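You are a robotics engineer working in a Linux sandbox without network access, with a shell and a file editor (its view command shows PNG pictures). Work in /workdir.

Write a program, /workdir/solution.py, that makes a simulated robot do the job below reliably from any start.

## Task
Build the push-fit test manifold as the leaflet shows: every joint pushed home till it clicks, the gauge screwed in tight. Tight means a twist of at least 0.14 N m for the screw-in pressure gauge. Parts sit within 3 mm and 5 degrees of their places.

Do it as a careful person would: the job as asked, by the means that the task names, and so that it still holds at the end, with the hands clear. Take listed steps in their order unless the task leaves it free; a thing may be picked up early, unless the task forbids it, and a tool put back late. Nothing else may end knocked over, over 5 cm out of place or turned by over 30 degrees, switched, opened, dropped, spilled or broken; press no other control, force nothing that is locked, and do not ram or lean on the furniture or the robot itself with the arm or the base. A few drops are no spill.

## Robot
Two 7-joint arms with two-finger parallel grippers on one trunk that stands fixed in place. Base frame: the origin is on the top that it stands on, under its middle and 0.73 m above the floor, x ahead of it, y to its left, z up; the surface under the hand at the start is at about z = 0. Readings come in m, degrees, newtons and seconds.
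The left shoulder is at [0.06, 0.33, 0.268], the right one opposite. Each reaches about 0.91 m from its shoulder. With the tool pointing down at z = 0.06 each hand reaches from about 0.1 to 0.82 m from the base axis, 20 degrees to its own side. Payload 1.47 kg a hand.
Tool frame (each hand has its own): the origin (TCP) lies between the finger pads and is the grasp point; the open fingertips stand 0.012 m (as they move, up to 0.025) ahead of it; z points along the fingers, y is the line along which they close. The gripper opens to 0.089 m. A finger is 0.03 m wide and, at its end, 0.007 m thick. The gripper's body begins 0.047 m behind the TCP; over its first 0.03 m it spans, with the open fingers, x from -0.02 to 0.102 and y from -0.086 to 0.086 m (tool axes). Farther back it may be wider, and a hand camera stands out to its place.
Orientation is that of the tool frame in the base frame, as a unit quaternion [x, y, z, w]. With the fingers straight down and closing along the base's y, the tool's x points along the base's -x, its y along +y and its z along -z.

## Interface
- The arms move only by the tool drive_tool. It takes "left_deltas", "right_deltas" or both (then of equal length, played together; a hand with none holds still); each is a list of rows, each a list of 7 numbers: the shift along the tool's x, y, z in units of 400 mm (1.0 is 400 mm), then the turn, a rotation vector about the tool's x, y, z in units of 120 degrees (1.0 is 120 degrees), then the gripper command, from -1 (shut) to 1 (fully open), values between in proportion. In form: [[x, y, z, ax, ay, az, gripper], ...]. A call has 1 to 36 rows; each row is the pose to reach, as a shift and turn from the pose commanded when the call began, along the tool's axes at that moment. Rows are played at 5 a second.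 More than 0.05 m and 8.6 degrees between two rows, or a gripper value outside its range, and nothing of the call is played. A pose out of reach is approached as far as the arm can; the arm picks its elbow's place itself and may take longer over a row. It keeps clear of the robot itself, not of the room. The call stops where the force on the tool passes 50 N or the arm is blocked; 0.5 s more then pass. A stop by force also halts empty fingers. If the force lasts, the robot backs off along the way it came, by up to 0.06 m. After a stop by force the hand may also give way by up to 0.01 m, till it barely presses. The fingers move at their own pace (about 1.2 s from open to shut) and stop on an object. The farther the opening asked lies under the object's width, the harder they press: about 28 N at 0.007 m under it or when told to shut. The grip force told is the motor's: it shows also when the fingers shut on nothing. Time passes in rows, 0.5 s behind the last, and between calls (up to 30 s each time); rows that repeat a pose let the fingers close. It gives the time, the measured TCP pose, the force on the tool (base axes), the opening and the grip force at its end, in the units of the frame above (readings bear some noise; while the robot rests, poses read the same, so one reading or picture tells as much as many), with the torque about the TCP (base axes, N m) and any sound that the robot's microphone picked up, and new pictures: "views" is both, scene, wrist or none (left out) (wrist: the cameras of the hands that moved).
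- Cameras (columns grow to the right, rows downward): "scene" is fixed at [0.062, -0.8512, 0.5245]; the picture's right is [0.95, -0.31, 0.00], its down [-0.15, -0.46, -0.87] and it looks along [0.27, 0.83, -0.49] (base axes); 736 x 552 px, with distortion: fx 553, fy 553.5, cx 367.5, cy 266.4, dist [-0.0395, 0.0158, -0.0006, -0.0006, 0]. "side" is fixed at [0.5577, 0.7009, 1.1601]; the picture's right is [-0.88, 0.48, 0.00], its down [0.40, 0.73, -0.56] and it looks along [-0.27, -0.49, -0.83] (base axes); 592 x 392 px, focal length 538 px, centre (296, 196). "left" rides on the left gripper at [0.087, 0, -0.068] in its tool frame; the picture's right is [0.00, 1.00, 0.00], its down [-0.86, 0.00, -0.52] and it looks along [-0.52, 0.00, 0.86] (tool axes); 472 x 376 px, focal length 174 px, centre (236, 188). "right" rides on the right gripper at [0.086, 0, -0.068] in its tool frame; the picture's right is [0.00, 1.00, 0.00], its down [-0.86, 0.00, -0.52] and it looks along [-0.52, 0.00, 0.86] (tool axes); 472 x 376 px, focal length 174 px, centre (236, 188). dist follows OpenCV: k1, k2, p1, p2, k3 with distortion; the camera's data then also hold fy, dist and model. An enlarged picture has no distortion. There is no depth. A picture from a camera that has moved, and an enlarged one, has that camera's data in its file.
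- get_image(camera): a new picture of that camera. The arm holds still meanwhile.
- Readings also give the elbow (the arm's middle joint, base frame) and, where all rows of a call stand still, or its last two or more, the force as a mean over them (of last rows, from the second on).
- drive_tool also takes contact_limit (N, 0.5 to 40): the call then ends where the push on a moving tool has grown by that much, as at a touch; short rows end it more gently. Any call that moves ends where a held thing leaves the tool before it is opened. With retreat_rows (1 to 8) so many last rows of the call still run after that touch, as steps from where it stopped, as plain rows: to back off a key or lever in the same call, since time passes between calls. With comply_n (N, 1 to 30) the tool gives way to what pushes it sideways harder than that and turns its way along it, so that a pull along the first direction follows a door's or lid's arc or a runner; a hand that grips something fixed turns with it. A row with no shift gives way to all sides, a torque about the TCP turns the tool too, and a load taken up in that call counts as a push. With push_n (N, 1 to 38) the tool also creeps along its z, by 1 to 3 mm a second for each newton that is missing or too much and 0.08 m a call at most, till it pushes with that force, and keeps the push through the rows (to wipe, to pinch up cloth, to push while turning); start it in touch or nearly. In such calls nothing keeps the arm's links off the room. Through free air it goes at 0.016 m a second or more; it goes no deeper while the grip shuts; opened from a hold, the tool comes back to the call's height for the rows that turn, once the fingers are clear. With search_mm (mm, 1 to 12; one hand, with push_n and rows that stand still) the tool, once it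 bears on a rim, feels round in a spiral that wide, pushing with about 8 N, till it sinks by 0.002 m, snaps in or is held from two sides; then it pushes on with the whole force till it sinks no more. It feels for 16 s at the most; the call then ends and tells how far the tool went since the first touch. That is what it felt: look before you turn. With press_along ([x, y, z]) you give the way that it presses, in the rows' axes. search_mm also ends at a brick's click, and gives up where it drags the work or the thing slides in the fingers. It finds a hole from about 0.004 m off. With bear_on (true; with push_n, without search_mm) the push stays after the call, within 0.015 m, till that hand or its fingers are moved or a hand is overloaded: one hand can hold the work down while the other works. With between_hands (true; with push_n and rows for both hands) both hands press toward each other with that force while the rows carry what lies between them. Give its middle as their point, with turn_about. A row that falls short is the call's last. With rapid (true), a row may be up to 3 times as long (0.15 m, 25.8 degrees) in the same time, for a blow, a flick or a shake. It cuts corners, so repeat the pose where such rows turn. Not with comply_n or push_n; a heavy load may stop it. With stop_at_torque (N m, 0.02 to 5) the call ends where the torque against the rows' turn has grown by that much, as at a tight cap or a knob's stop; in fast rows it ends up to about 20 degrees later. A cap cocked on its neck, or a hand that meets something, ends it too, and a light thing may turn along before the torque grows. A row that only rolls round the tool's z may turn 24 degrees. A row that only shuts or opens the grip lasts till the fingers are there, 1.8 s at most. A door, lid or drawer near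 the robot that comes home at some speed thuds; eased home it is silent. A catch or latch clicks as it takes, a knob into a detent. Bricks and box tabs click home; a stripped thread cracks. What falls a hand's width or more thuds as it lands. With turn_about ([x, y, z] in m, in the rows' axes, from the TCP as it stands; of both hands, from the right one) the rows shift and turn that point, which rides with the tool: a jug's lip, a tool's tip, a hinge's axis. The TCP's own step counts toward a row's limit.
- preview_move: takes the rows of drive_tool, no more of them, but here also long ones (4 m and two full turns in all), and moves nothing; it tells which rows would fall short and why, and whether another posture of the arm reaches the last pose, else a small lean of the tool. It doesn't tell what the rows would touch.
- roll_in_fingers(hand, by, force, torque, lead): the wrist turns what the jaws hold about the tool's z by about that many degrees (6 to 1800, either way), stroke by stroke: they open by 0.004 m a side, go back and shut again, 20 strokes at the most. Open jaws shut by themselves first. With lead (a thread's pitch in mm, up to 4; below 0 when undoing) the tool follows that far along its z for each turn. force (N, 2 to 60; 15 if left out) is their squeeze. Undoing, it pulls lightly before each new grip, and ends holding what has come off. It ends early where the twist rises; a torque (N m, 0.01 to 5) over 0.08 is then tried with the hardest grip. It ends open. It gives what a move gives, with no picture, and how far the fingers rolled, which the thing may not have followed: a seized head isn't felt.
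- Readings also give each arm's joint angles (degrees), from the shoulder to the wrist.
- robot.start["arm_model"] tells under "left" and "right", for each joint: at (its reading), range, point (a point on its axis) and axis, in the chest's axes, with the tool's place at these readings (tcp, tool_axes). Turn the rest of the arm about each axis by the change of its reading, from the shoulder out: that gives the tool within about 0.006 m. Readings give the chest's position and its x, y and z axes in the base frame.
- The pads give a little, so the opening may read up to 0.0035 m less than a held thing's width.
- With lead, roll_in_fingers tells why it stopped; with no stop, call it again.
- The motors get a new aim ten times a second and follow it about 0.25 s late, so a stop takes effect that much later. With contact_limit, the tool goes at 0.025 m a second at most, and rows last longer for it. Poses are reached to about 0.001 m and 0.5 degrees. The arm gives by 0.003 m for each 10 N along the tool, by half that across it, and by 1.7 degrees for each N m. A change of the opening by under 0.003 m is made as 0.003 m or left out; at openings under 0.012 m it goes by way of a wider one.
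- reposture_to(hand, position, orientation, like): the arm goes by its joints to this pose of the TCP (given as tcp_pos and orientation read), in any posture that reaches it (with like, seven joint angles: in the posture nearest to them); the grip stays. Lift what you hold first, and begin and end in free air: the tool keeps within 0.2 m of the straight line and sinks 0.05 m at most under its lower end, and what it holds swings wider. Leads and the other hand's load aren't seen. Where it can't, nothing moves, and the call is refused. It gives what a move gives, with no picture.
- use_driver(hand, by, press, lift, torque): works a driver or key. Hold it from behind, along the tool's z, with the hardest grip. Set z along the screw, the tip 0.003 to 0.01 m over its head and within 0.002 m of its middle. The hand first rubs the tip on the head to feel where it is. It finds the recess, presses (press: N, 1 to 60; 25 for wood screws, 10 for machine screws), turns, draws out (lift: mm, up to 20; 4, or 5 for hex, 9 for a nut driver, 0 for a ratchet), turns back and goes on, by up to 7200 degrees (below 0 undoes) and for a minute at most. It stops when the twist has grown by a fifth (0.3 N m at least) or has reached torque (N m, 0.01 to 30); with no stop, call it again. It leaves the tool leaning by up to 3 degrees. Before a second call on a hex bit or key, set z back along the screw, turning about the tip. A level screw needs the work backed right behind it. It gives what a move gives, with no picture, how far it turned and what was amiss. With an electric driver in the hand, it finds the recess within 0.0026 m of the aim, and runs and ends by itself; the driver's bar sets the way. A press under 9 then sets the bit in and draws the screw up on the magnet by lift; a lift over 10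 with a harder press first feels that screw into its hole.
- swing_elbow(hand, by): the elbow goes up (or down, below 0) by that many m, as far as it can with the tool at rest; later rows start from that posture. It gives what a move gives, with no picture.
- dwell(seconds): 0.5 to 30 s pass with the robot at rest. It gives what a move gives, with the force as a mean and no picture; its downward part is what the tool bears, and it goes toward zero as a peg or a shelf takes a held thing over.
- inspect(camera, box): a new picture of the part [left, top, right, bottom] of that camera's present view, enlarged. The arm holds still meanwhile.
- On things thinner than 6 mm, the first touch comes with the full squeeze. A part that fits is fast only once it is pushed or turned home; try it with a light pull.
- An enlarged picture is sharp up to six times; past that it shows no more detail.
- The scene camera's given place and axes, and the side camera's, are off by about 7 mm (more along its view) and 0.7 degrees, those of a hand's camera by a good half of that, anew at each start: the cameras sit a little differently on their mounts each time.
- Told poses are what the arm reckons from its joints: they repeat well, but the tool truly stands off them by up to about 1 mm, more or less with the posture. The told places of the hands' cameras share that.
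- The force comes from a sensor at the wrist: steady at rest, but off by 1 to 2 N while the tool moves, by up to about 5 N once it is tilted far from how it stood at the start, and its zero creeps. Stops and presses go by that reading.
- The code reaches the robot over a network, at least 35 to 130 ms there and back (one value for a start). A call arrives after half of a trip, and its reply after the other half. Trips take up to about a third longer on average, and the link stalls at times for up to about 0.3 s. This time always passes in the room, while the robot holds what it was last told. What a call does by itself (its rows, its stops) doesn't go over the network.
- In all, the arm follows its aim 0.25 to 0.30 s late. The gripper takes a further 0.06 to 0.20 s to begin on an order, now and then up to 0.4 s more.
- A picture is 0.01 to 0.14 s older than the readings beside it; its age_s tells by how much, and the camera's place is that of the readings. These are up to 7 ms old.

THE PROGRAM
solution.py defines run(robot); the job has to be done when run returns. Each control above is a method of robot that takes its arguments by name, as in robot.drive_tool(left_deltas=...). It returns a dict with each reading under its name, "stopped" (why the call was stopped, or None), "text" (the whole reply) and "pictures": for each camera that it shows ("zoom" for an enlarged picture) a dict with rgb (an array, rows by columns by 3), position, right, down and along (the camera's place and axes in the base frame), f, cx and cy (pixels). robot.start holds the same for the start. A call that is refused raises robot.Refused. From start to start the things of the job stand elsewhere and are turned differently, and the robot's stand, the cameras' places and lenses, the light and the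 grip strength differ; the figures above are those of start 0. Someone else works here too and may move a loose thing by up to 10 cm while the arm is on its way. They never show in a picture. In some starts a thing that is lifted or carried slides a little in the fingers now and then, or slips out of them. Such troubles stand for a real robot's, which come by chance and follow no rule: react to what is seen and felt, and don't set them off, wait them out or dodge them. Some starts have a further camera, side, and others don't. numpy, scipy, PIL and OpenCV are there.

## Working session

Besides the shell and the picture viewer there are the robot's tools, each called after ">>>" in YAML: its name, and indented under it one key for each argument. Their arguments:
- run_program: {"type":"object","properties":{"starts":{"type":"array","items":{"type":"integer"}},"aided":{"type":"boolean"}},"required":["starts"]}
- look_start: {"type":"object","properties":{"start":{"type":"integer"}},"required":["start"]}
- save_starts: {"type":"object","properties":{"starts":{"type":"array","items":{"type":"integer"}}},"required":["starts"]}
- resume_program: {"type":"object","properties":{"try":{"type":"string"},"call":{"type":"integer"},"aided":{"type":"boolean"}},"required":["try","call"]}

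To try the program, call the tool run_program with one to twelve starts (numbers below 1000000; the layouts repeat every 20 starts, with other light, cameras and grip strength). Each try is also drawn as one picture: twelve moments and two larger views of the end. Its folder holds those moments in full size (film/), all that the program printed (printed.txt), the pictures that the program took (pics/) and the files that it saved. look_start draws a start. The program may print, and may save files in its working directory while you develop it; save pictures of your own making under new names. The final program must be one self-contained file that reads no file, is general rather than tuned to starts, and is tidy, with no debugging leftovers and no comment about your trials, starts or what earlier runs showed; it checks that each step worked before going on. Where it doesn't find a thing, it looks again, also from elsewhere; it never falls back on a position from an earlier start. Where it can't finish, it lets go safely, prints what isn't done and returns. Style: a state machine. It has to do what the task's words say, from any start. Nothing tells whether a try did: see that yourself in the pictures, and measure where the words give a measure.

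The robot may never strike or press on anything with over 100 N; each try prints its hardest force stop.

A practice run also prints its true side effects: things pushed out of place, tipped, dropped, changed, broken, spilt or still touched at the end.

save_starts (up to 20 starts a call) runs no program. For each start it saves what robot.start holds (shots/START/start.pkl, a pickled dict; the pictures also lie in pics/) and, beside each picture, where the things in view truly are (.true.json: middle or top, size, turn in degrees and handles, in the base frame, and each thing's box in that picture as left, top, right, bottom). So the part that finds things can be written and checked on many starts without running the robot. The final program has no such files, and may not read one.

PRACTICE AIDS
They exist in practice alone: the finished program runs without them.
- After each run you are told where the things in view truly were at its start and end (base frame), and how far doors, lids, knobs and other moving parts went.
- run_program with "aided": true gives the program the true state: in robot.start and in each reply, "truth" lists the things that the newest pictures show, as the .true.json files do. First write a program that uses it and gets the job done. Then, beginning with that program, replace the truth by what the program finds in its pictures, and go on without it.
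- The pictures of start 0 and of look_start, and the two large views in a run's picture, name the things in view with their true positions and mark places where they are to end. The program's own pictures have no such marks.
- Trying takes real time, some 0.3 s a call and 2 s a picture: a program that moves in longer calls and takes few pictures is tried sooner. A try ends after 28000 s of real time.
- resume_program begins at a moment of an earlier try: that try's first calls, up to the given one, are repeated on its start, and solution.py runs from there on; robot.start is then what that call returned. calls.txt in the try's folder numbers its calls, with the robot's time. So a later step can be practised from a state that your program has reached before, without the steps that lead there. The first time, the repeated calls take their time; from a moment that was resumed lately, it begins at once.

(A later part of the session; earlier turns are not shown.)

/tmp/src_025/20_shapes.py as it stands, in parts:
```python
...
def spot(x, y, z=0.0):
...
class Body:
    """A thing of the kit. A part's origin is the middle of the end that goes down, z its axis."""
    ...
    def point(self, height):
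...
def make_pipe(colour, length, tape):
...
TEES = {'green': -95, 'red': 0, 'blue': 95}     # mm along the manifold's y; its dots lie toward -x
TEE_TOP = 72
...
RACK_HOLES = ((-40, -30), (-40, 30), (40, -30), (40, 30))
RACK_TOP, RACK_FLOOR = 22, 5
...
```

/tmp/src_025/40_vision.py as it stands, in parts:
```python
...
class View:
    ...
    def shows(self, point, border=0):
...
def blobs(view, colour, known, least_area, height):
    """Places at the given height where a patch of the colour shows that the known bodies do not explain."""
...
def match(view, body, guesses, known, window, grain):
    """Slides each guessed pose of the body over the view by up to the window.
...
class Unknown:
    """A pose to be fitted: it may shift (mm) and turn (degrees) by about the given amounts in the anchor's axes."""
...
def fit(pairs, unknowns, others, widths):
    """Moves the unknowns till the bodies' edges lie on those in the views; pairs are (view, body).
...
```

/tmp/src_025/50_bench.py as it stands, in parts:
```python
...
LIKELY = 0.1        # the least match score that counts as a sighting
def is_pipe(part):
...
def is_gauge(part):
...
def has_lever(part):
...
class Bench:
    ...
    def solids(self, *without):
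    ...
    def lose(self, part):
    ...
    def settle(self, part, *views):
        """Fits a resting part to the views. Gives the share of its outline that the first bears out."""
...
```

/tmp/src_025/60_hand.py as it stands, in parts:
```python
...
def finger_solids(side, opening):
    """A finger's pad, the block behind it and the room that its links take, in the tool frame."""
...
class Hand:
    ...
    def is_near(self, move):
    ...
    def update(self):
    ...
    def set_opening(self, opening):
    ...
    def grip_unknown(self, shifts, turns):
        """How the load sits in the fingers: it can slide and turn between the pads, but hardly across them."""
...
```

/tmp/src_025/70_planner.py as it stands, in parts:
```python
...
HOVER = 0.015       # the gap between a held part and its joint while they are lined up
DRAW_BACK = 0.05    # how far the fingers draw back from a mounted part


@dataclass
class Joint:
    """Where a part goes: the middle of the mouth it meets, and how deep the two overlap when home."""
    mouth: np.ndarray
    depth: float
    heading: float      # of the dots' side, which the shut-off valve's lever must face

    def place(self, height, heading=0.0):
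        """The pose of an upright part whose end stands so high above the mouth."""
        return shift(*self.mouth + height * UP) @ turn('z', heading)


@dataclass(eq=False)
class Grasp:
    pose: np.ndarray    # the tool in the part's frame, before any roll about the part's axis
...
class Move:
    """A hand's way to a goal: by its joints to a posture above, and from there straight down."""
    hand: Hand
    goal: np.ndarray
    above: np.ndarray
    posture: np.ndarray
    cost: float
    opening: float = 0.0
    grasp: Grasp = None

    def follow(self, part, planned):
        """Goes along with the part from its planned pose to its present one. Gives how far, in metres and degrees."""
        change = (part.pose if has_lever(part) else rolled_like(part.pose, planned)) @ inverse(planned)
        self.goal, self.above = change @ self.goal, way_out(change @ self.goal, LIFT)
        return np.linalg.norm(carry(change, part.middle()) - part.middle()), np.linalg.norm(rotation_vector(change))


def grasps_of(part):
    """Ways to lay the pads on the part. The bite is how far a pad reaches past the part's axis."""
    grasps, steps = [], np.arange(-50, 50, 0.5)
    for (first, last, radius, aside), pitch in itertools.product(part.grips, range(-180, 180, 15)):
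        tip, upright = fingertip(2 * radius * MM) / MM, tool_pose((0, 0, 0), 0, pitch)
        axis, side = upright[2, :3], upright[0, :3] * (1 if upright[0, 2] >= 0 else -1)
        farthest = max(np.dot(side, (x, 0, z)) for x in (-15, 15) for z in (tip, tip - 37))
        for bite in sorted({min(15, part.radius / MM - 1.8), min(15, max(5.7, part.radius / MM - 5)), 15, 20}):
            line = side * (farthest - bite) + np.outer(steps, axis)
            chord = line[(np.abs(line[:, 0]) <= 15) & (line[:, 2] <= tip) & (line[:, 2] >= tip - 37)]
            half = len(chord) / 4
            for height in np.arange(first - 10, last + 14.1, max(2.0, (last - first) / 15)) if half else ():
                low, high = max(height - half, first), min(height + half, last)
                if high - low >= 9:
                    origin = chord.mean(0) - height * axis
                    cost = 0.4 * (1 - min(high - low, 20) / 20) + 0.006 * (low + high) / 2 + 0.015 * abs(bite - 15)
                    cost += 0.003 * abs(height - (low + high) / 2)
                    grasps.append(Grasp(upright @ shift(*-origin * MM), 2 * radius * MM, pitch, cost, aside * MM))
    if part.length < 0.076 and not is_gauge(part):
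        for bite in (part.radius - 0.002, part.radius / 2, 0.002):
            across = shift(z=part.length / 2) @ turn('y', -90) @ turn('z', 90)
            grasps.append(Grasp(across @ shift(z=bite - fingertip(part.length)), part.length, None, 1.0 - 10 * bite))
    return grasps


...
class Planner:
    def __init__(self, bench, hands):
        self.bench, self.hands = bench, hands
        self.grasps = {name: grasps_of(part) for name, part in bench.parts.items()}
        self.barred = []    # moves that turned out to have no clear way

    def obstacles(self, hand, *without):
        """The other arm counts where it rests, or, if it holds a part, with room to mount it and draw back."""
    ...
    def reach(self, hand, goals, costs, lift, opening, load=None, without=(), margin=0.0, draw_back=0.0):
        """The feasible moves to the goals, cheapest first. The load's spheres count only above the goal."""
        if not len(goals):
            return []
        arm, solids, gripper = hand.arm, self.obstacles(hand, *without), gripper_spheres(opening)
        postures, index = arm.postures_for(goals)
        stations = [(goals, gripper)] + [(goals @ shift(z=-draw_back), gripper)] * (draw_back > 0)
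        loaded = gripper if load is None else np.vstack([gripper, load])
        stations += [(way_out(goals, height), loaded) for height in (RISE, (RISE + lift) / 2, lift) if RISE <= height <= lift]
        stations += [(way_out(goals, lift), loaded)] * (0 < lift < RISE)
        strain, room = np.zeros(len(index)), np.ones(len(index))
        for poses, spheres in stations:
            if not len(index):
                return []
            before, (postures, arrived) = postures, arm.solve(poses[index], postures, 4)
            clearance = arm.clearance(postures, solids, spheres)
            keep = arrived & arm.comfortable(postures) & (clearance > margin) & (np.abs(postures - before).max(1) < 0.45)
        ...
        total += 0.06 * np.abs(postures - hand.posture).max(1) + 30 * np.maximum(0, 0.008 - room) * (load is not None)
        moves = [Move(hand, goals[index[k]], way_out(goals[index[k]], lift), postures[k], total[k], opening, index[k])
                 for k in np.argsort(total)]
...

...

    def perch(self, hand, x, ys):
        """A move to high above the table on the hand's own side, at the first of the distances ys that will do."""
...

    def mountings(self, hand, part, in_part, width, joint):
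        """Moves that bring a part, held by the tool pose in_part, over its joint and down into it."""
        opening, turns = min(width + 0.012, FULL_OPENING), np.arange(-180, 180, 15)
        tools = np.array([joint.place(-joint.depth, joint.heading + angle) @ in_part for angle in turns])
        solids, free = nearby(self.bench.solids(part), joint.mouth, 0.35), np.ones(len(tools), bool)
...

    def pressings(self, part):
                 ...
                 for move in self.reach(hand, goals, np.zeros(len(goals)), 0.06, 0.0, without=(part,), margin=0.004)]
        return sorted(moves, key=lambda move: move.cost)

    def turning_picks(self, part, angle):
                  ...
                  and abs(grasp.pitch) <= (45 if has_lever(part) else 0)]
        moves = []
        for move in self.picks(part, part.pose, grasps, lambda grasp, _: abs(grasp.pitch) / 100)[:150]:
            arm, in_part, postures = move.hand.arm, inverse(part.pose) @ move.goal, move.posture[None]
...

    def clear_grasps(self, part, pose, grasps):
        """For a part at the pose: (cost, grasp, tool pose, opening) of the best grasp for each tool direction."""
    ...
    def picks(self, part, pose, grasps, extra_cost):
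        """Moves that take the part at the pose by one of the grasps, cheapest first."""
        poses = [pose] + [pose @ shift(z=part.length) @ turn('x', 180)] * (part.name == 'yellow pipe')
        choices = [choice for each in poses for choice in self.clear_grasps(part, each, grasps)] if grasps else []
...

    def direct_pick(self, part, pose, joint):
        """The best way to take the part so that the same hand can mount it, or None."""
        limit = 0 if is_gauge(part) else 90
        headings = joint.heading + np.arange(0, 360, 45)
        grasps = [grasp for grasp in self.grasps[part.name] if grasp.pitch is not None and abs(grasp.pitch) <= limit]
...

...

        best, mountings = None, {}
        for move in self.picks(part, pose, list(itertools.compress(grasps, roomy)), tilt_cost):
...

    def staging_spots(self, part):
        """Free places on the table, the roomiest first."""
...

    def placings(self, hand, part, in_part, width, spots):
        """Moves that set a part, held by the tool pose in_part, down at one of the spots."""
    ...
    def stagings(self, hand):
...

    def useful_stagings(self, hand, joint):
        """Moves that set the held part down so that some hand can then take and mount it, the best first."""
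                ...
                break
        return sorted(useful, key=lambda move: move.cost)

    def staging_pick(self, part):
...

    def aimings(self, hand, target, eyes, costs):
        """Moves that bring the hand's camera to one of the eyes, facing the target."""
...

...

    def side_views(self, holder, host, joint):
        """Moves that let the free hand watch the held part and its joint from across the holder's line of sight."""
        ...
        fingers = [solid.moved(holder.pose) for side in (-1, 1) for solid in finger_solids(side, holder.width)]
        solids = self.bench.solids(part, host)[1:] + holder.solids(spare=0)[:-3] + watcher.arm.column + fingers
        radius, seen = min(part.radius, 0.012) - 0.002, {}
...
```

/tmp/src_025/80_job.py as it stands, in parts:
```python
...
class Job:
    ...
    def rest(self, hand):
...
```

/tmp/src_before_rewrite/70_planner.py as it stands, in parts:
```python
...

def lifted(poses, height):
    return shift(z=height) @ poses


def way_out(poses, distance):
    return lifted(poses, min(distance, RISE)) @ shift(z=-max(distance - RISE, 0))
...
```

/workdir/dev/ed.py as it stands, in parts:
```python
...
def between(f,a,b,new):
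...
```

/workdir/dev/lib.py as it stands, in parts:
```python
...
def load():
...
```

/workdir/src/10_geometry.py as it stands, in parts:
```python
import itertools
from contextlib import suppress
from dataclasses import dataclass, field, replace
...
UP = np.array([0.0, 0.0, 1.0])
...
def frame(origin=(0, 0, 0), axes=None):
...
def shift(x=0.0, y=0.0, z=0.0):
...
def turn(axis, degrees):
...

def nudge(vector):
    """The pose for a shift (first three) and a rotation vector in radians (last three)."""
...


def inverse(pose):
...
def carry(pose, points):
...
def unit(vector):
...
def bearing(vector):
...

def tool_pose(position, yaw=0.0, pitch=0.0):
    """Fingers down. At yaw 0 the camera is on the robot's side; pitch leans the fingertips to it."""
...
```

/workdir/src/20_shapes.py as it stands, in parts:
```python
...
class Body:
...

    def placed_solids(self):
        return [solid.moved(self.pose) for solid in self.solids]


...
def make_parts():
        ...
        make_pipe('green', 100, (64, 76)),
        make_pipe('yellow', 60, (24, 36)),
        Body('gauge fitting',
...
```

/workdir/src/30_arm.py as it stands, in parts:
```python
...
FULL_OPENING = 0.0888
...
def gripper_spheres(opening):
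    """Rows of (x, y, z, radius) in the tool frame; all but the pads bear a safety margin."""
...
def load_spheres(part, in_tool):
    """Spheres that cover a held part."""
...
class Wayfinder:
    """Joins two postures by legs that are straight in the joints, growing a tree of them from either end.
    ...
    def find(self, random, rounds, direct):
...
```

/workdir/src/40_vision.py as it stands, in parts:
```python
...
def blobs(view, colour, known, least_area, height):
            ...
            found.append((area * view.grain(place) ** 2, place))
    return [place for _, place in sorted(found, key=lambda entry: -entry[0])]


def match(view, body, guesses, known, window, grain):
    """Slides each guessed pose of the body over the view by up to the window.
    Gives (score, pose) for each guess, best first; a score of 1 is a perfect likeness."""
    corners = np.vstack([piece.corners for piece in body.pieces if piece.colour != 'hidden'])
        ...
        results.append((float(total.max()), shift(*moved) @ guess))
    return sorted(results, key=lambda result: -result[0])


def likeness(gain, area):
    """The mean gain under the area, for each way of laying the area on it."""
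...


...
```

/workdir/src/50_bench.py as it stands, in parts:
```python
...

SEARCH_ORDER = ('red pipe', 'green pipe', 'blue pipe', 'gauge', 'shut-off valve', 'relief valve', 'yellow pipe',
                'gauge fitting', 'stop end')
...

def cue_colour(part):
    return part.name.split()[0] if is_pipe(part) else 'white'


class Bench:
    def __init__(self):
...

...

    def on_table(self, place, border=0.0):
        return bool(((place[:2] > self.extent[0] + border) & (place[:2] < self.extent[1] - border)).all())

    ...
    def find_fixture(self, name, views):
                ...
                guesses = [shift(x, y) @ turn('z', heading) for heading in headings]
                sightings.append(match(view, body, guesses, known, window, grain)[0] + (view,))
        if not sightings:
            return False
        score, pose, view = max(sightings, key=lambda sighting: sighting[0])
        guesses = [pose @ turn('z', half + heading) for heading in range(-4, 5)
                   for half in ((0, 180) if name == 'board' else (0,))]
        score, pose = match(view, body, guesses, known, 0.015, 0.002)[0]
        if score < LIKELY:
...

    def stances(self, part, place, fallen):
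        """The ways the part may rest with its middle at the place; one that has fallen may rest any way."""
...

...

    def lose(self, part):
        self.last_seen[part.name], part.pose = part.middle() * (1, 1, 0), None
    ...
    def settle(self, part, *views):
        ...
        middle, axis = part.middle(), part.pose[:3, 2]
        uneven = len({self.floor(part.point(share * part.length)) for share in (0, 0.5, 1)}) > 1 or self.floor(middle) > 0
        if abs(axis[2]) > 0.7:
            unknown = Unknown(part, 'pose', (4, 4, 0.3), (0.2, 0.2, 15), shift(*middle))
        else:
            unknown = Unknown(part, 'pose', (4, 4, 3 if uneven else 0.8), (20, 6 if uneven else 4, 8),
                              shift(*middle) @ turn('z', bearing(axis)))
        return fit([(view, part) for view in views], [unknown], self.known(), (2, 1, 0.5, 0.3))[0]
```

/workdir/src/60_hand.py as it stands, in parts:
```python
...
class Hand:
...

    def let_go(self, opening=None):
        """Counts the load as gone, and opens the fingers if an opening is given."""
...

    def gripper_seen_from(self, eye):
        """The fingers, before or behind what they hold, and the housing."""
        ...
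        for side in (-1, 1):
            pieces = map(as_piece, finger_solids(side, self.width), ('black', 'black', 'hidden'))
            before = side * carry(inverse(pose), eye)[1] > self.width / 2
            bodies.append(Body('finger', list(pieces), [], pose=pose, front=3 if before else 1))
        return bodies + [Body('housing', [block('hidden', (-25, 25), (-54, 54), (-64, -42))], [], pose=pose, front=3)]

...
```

View /workdir/view/a.png

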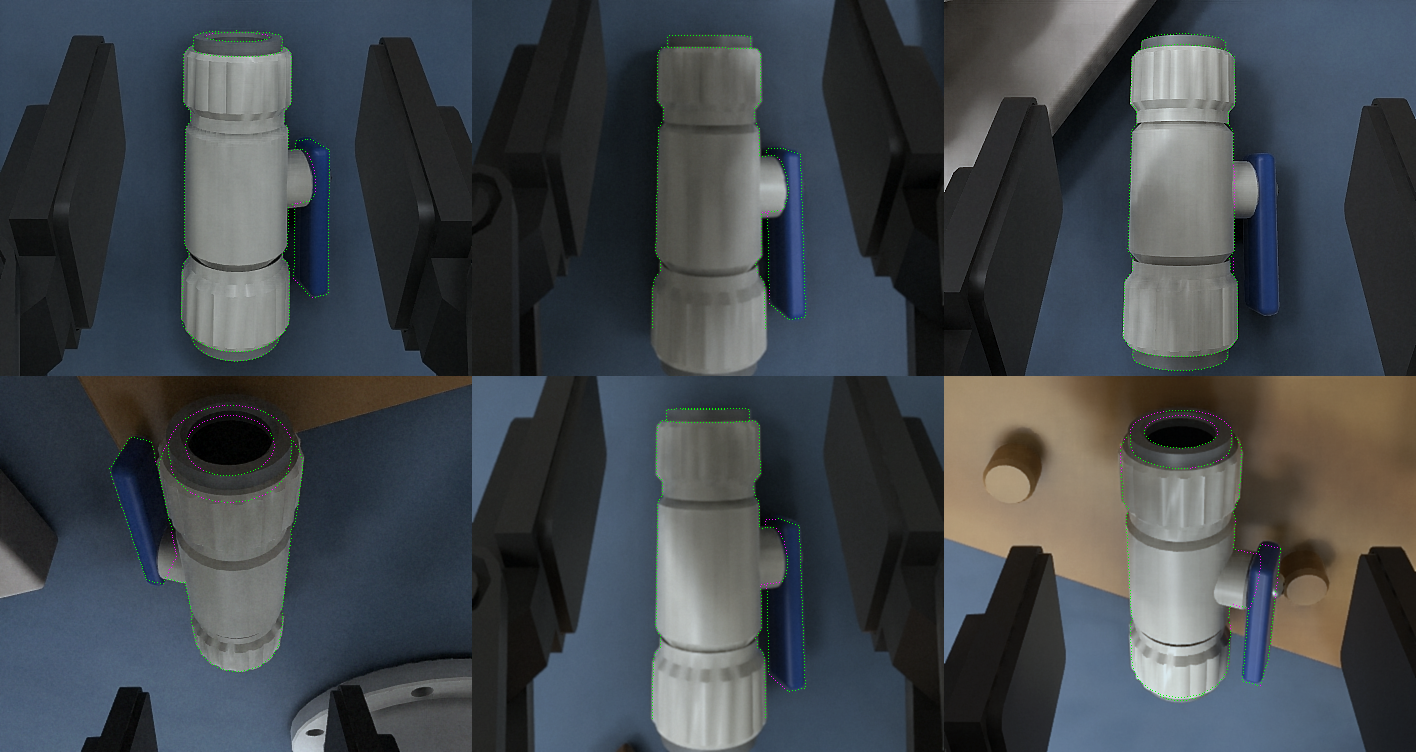

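```bash
cd /workdir && python - <<'EOF'
import sys; sys.path.insert(0,'dev'); from ed import *
# ---- geometry
sub('10','from contextlib import suppress','from contextlib import contextmanager, suppress')
sub('10','''def tool_pose(''','''def directions(count):
    """Turns whose z axes spread evenly over the sphere."""
    slants = np.degrees(np.arccos(np.linspace(-1, 1, 2 * count + 1)[1::2]))
    return [turn('z', 137.5 * number) @ turn('y', slant) for number, slant in enumerate(slants)]


def triangulate(eyes, points):
    """Where the lines from the eyes through the points come nearest, and by how much they miss that place."""
    rays = unit(points - eyes)
    across = np.eye(3) - rays[:, :, None] * rays[:, None]
    place = np.linalg.lstsq(across.sum(0), (across @ eyes[..., None]).sum(0)[:, 0], rcond=None)[0]
    return place, np.linalg.norm(across @ (place - eyes)[..., None])


def tool_pose(''')
# ---- shapes
sub('20',"make_pipe('yellow', 60, (24, 36))","make_pipe('yellow', 60, (24.9, 36.9))")
sub('20','''    def placed_solids(self):''','''    def about_middle(self, place, axes):
        """The pose that has the part's middle at the place."""
        return shift(*place) @ axes @ shift(z=-self.length / 2)

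    def reversed(self):
        """Its pose, were it turned end for end."""
        return self.pose @ shift(z=self.length) @ turn('x', 180)

    def placed_solids(self):''')
# ---- vision
sub('40',"Gives (score, pose) for each guess, best first; a score of 1 is a perfect likeness.","Gives (score, pose) for each guess; a score of 1 is a perfect likeness.")
sub('40',"    return sorted(results, key=lambda result: -result[0])\n","    return results\n")
sub('40','''def likeness(gain, area):''','''def best(entries):
    """The entry with the highest score, which comes first in each."""
    return max(entries, key=lambda entry: entry[0])


def ranked(entries):
    return sorted(entries, key=lambda entry: -entry[0])


def likeness(gain, area):''')
sub('40',"for _, place in sorted(found, key=lambda entry: -entry[0])]","for _, place in ranked(found)]")
# ---- bench
sub('50','''SEARCH_ORDER = (''','''# The leaflet's steps in their order: each part, and the tee or part that it goes into or onto.
STEPS = {'red pipe': 'red', 'blue pipe': 'blue', 'green pipe': 'green', 'gauge fitting': 'red pipe',
         'gauge': 'gauge fitting', 'relief valve': 'green pipe', 'shut-off valve': 'blue pipe',
         'yellow pipe': 'shut-off valve', 'stop end': 'yellow pipe'}
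SOCKET_DEPTH, THREAD_DEPTH = 0.020, 0.011
SEARCH_ORDER = (''')
sub('50','''class Bench:''','''@dataclass
class Joint:
    """Where a part goes: the middle of the mouth it meets, and how deep the two overlap when home."""
    host: Body
    mouth: np.ndarray
    depth: float
    heading: float      # of the dots' side, which the shut-off valve's lever must face

    def place(self, height, heading=0.0):
        """The pose of an upright part whose end stands so high above the mouth."""
        return shift(*self.mouth + height * UP) @ turn('z', heading)


class Bench:''')
sub('50','''    def on_table(self''','''    def joint(self, part):
        manifold, name = self.fixtures['manifold'], STEPS[part.name]
        if name in TEES:
            host, mouth = manifold, (manifold.pose @ spot(0, TEES[name], TEE_TOP))[:3, 3]
        else:
            host, below = self.parts[name], self.joint(self.parts[name])
            mouth = below.mouth + (host.length - below.depth) * UP
        return Joint(host, mouth, THREAD_DEPTH if is_gauge(part) else SOCKET_DEPTH, bearing(-manifold.pose[:3, 0]))

    @contextmanager
    def at_turn_of(self, part):
        """The bench as it will be when the steps before this part's are done."""
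        earlier = [self.parts[name] for name in list(STEPS)[len(self.mounted):list(STEPS).index(part.name)]]
        poses = [each.pose for each in earlier]
        for each in earlier:
            joint = self.joint(each)
            each.pose = joint.place(-joint.depth, joint.heading)
        try:
            yield
        finally:
            for each, pose in zip(earlier, poses):
                each.pose = pose

    def on_table(self''')
sub('50',"sightings.append(match(view, body, guesses, known, window, grain)[0] + (view,))","sightings.append(best(match(view, body, guesses, known, window, grain)) + (view,))")
sub('50',"score, pose, view = max(sightings, key=lambda sighting: sighting[0])","score, pose, view = best(sightings)")
sub('50',"score, pose = match(view, body, guesses, known, 0.015, 0.002)[0]","score, pose = best(match(view, body, guesses, known, 0.015, 0.002))")
between('50','    def stances(self','    def lose(self','''    def stances(self, part, place, any_way):
        """The ways the part may rest with its middle over the place: those it is laid out in, or any."""
        floor, levered, stands = self.floor(place), has_lever(part), part.name in ('gauge', 'stop end')
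        poses = []
        if stands or any_way:
            poses += [part.about_middle((*place[:2], floor + part.length / 2), turn('z', heading) @ turn('x', flip))
                      for flip in (0, 180)[:1 + any_way] for heading in range(0, 360, 20 if levered else 360)]
        if any_way or not stands:
            rolls = (-69, 69, -115, 115, 180)[:5 if any_way else 2] if levered else (0,)
            poses += [part.about_middle((*place[:2], floor + part.radius), lying(heading) @ turn('z', roll))
                      for heading in range(0, 360, 10) for roll in rolls]
        return poses

    def staged_stances(self, part, place):
        """The ways to set the part down on purpose."""
        poses = [shift(*place[:2])] if part.name in ('gauge', 'stop end', 'gauge fitting') else []
        return poses + [part.about_middle((*place[:2], part.radius), lying(heading)) for heading in range(0, 360, 30)]

    def sunk(self, pose):
        """How much of a part at the pose is hidden in a hole of the rack."""
        return max(0, self.floor(pose[:3, 3]) - pose[2, 3]) if pose[2, 2] > 0.9 else 0

    def likeness(self, part, view, guesses, window, grain):
        """(score, pose) of the best guess for the part."""
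        part.sunk = self.sunk(guesses[0])
        return best(match(view, part, guesses, self.known(part), window, grain))

    def resemblance(self, part, view):
        """The match score of the part just where it is believed to be."""
        return self.likeness(part, view, [part.pose], 0.001, 0.0007)[0]

    def sightings(self, part, view, any_way):
        """(score, pose, view) for each place in the view that may show the part."""
        rack, found = self.fixtures['rack'], []
        if is_pipe(part):
            for hole in RACK_HOLES:
                pose = shift(*(rack.pose @ spot(*hole, RACK_FLOOR))[:3, 3])
                if view.shows(pose[:3, 3]):
                    found.append(self.likeness(part, view, [pose], 0.004, 0.0007) + (view,))
            if not any_way and part.name != 'yellow pipe':
                return found
        places = blobs(view, cue_colour(part), self.known(part), 4e-5 if is_pipe(part) else 1.5e-4, 0.02)
        for place in [place for place in places if self.on_table(place)][:8]:
            window = 0.03 if part.length < 0.08 else 0.05
            found.append(self.likeness(part, view, self.stances(part, place, any_way), window, 0.0012) + (view,))
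        return found

    def find_part(self, part, views):
        """Searches the views for the loose part, resting as it is laid out, and fits it."""
        fitted = [(0, None, 0)]
        for score, pose, view in ranked(sighting for view in views for sighting in self.sightings(part, view, False))[:4]:
            if score > LIKELY:
                _, part.pose = self.likeness(part, view, [pose], 0.002, 0.0007)
                support = self.settle(part, view)
                fitted += [(score + support, part.pose, part.sunk)] * (support > 0.5 and score + support > 0.8)
        _, part.pose, part.sunk = best(fitted)

    def pin_down(self, part, views, place):
        """Finds the part near the place in views from two sides, however it has come to rest."""
        eyes, known, middle = np.array([view.pose[:3, 3] for view in views]), self.known(part), part.length / 2 * UP
        guesses = [part.about_middle(place, axes @ turn('z', roll))
                   for axes in directions(220) for roll in range(0, 360, 72 if has_lever(part) else 360)]
        part.sunk, found = 0, []
        for window, grain, spread in ((0.04, 0.0015, 7), (0.008, 0.0009, 0)):
            found = []
            for results in zip(*(match(view, part, guesses, known, window, grain) for view in views)):
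                scores, poses = zip(*results)
                place, miss = triangulate(eyes, np.array([carry(pose, middle) for pose in poses]))
                found.append((np.mean(scores) - 30 * miss, part.about_middle(place, frame(axes=poses[0][:3, :3]))))
            guesses = [pose @ shift(*middle) @ turn(axis, angle) @ shift(*-middle) for _, pose in ranked(found)[:8]
                       for axis, angle in (('z', 0), ('x', spread), ('x', -spread), ('y', spread), ('y', -spread),
                                           ('z', 24), ('z', -24))]
        fitted, told = [], [view.told for view in views]
        for _, part.pose in ranked(found)[:12:2]:
            part.sunk = self.sunk(part.pose)
            unknowns = [Unknown(part, 'pose', 4, (6, 6, 25), part.pose @ shift(*middle))]
            unknowns += [Unknown(view, 'told', 0.7, 0.1, view.told) for view in views]
            support = np.mean(fit([(view, part) for view in views], unknowns, known, (2.5, 1.2, 0.6, 0.3)))
            score = np.mean([self.resemblance(part, view) for view in views])
            fitted.append((support + score, support, part.pose, part.sunk))
            for view, pose in zip(views, told):
                view.told = pose
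        rating, support, part.pose, part.sunk = best(fitted)
        corners = carry(part.pose, np.vstack([piece.corners[::3] for piece in part.pieces]))
        hover = min(corner[2] - self.floor(corner) for corner in corners)
        part.pose = lifted(part.pose, -hover * (abs(hover) < 0.003))
        if rating < 0.6 or support < 0.45 or corners[:, 2].min() < -0.008:
            part.pose = None
        return part.pose is not None

    def confirm(self, part, view, leniency=0.0):
        """Looks for the part close to where it is believed to be, and fits it anew. Says whether it is there."""
        def rated(guesses, window, bonus):
            _, pose = self.likeness(part, view, guesses, window, 0.0009)
            _, part.pose = self.likeness(part, view, [pose], 0.002, 0.0007)
            support = self.settle(part, view)
            return support + self.resemblance(part, view) + bonus, support, part.pose, part.sunk

        roughly_known = part.name not in self.last_seen and part.sunk < 0.01
        stances = self.stances(part, part.middle(), True)
        fitted = [rated([part.pose], 0.006, 0.05)] + ([rated(stances, 0.014, 0)] if roughly_known else [])
        rating, support, part.pose, part.sunk = best(fitted)
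        if part.sunk < 0.01:
            rating, support, part.pose, part.sunk = best([best(fitted), rated([part.reversed()], 0.002, 0.02)])
        if support < 0.45 - leniency or rating < 0.4 - 3 * leniency:
            self.lose(part)
        return part.pose is not None

''')
sub('50','''def cue_colour(part):''','''def lying(heading):
    return turn('z', heading) @ turn('y', 90)


def cue_colour(part):''')
between('50','        uneven = len(','        return fit([(view, part) for view in views], [unknown]','''        uneven = len({self.floor(part.point(share * part.length)) for share in (0, 0.5, 1)}) > 1 or self.floor(middle) > 0
        if abs(axis[2]) > 0.7:
            unknown = Unknown(part, 'pose', (4, 4, 0.3), (0.2, 0.2, 15), shift(*middle))
        else:
            tilt = 6 if uneven else 0.3 if is_pipe(part) else 4
            unknown = Unknown(part, 'pose', (4, 4, 3 if uneven else 0.8), (20, tilt, 8),
                              shift(*middle) @ turn('z', bearing(axis)))
''')
sub('60','''def lifted(poses, height):
    return shift(z=height) @ poses


''','')
sub('10','''def nudge(vector):''','''def lifted(poses, height):
    return shift(z=height) @ poses


def nudge(vector):''')
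# ---- hand
between('60','    def let_go(self','    def gripper_seen_from','''    def find_load(self, views, others):
        """Fits the held part to the views. It counts as having slid only as far as they bear that out."""
        part, before, ends = self.load, self.in_tool, np.outer((0, self.load.length), UP)

        def attempt(start, shifts, turns, widths):
            self.in_tool = start
            self.update()
            support = np.mean(fit([(view, part) for view in views], [self.grip_unknown(shifts, turns)], others, widths))
            slide = np.linalg.norm(carry(self.in_tool, ends) - carry(before, ends), axis=1)
            return support - min(15 * slide.mean(), 0.12), support, slide.max(), self.in_tool

        loosely = 1.5 if len(views) > 1 else 0.6
        fits = [attempt(before, loosely, loosely, (1.2, 0.6, 0.3)), attempt(before, 3, 4, (2.5, 1.2, 0.6, 0.3)),
                attempt(before, 5, 10, (5, 2.5, 1.2, 0.6, 0.3))]
        if best(fits)[1] < 0.5:
            fits += [attempt(before @ shift(z=along), 4, 8, (3, 1.2, 0.6, 0.3)) for along in (-0.02, -0.01, 0.01, 0.02)]
        _, _, slide, self.in_tool = best(fits)
        self.update()
        return slide

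    def let_go(self, opening=None):
        """Counts the load as gone, and opens the fingers if an opening is given."""
        if self.load is not None:
            self.load.front = 0
        self.load = self.in_tool = None
        self.set_opening(opening or self.opening)

''')
between('60',"            pieces = map(as_piece, finger_solids","        return bodies + [Body('housing'",'''            *pad, links = map(as_piece, finger_solids(side, self.width), ('black', 'black', 'hidden'))
            beside = side * carry(inverse(pose), eye)[1] / (self.width / 2 + 0.001)
            bodies += [Body('finger', pad, [], pose=pose, front=3 if beside > 1 else 1),
                       Body('links', [links], [], pose=pose, front=3 if beside > -1 else 1)]
''')
# ---- planner
between('70','@dataclass\nclass Joint:','@dataclass(eq=False)\nclass Grasp','')
sub('70','''    grasp: Grasp = None

''','''    grasp: Grasp = None
    then: 'Move' = None     # for a pick: the mounting or setting down that can follow it
    staging: bool = False   # for a pick: the part has to be set down and taken anew

    def is_like(self, others):
        return any(other.hand is self.hand and np.abs(self.posture - other.posture).max() < 0.5 for other in others)

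''')
sub('70','''        self.barred = []    # moves that turned out to have no clear way
''','''        self.barred, self.awkward = [], []      # moves that have failed, and those with no easy way to them
        self.random = np.random.default_rng(1)
''')
between('70','        moves = [Move(hand, goals[index[k]]','    def perch(','''        moves = [Move(hand, goals[k], way_out(goals[k], lift), posture, cost, opening, k)
                 for k, posture, cost in zip(index, postures, total)]
        for move in moves:
            move.cost += AWKWARD * move.is_like(self.awkward)
        return cheapest_first(move for move in moves if not move.is_like(self.barred))

    def is_easy(self, pick, part):
        """Whether ways to the pick and on from it are found without much trying. Notes a move that has none."""
        hand, held = pick.hand, load_spheres(part, inverse(pick.goal) @ part.pose)
        for start, move, spheres, without in (
                (hand.posture, pick, gripper_spheres(pick.opening), ()),
                (pick.posture, pick.then, np.vstack([gripper_spheres(pick.grasp.width), held]), (part,))):
            finder = Wayfinder(hand.arm, np.array([start, move.posture]), self.obstacles(hand, *without), spheres, 0.02)
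            if not move.is_like(self.awkward) and finder.find(self.random, 50, True) is None:
                self.awkward.append(move)
                return False
        return True

''')
sub('70','''DRAW_BACK = 0.05    # how far the fingers draw back from a mounted part
''','''DRAW_BACK = 0.05    # how far the fingers draw back from a mounted part
STAGING, AWKWARD = 2.8, 4.0     # the cost of setting a part down on the way, and of a move that is hard to get to
''')
sub('70','''def grasps_of(part):''','''def cheapest_first(moves):
    return sorted(moves, key=lambda move: move.cost)


def grasps_of(part):''')
sub('70',"        return sorted(moves, key=lambda move: move.cost)\n","        return cheapest_first(moves)\n",0)
sub('70',"        return sorted(useful, key=lambda move: move.cost)\n","        return cheapest_first(useful) or moves\n")
between('70',"        poses = [pose] + [pose @ shift(z=part.length)","        moves = []\n        for hand, opening","        choices = self.clear_grasps(part, pose, grasps) if grasps else []\n")
sub('70','''    def direct_pick(self, part, pose, joint):
        """The best way to take the part so that the same hand can mount it, or None."""
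        limit = 0 if is_gauge(part) else 90
''','''    def direct_pick(self, part, pose):
        """The best way to take the part at the pose so that the same hand can mount it, or None."""
        joint, limit = self.bench.joint(part), 0 if is_gauge(part) else 90
''')
between('70',"        best, mountings = None, {}","    def staging_spots",'''        picks, mountings = [], {}
        for move in self.picks(part, pose, list(itertools.compress(grasps, roomy)), tilt_cost):
            if any(pick.cost < move.cost for pick in picks) or len(mountings) > 24:
                break
            in_part = inverse(pose) @ move.goal if has_lever(part) else move.grasp.pose
            key = move.hand, in_part.round(3).tobytes()
            if key not in mountings:
                mountings[key] = self.mountings(move.hand, part, in_part, move.grasp.width)[:1]
            picks += [replace(move, cost=move.cost + then.cost, then=then) for then in mountings[key]]
        return min(picks, key=lambda pick: pick.cost, default=None)

''')
sub('70','''    def mountings(self, hand, part, in_part, width, joint):''','''    def mountings(self, hand, part, in_part, width):''')
sub('70',"        opening, turns = min(width + 0.012, FULL_OPENING), np.arange(-180, 180, 15)\n","        joint, opening, turns = self.bench.joint(part), min(width + 0.012, FULL_OPENING), np.arange(-180, 180, 15)\n")
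between('70',"    def useful_stagings(","    def aimings(",'''    def useful_stagings(self, hand):
        """Moves that set the held part down so that some hand can take and mount it at its turn, the best first."""
        tried, useful, moves = [], [], self.stagings(hand)
        for move in moves:
            pose = move.goal @ hand.in_tool
            if any(np.linalg.norm(pose[:3, 3] - other[:3, 3]) < 0.07 and pose[:3, 2] @ other[:3, 2] > 0.8 for other in tried):
                continue
            tried.append(pose)
            with self.bench.at_turn_of(hand.load):
                follow_up = self.direct_pick(hand.load, pose)
            if follow_up is not None:
                useful.append(replace(move, cost=move.cost + follow_up.cost - 0.35 * hand.is_near(move)))
            if sum(each.cost < AWKWARD for each in useful) > 2 or len(tried) > 14:
                break
        return cheapest_first(useful) or moves

    def staging_pick(self, part):
        """The best way to take a part that has to be set down and taken anew, or None."""
        spots, tried = self.staging_spots(part), set()
        for move in self.picks(part, part.pose, self.grasps[part.name], lambda _, tool: 1 + tool[2, 2]):
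            if (move.hand, move.grasp) not in tried and len(tried) < 20:
                tried.add((move.hand, move.grasp))
                for then in self.placings(move.hand, part, inverse(part.pose) @ move.goal, move.grasp.width, spots):
                    return replace(move, cost=move.cost + STAGING, then=then, staging=True)
        return None

    def best_pick(self, part, to_mount=True):
        """The best way to take the part, to mount it or to set it down elsewhere, or None."""
        for _ in range(6):
            picks = [self.direct_pick(part, part.pose)] if to_mount else [None]
            if picks[0] is None or picks[0].cost > STAGING + 0.3:
                picks.append(self.staging_pick(part))
            pick = min(filter(None, picks), key=lambda pick: pick.cost, default=None)
            if pick is None or self.is_easy(pick, part):
                break
        return pick

    def gets_shut_in(self, part):
        """Whether the part will be hard to take at its turn, when the parts before it stand on the manifold."""
        self.awkward.clear()
        with self.bench.at_turn_of(part):
            pick = self.best_pick(part)
        shut_in = pick is None or bool(self.awkward) or pick.cost > STAGING + 0.3
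        self.awkward.clear()
        return shut_in

''')
sub('70',"    def side_views(self, holder, host, joint):","    def side_views(self, holder, joint):")
sub('70',"self.bench.solids(part, host)[1:]","self.bench.solids(part, joint.host)[1:]")
EOF
grep -n "sorted(" src/70_planner.py
```

```text
46:    return sorted(moves, key=lambda move: move.cost)
56:        for bite in sorted({min(15, part.radius / MM - 1.8), min(15, max(5.7, part.radius / MM - 5)), 15, 20}):
```

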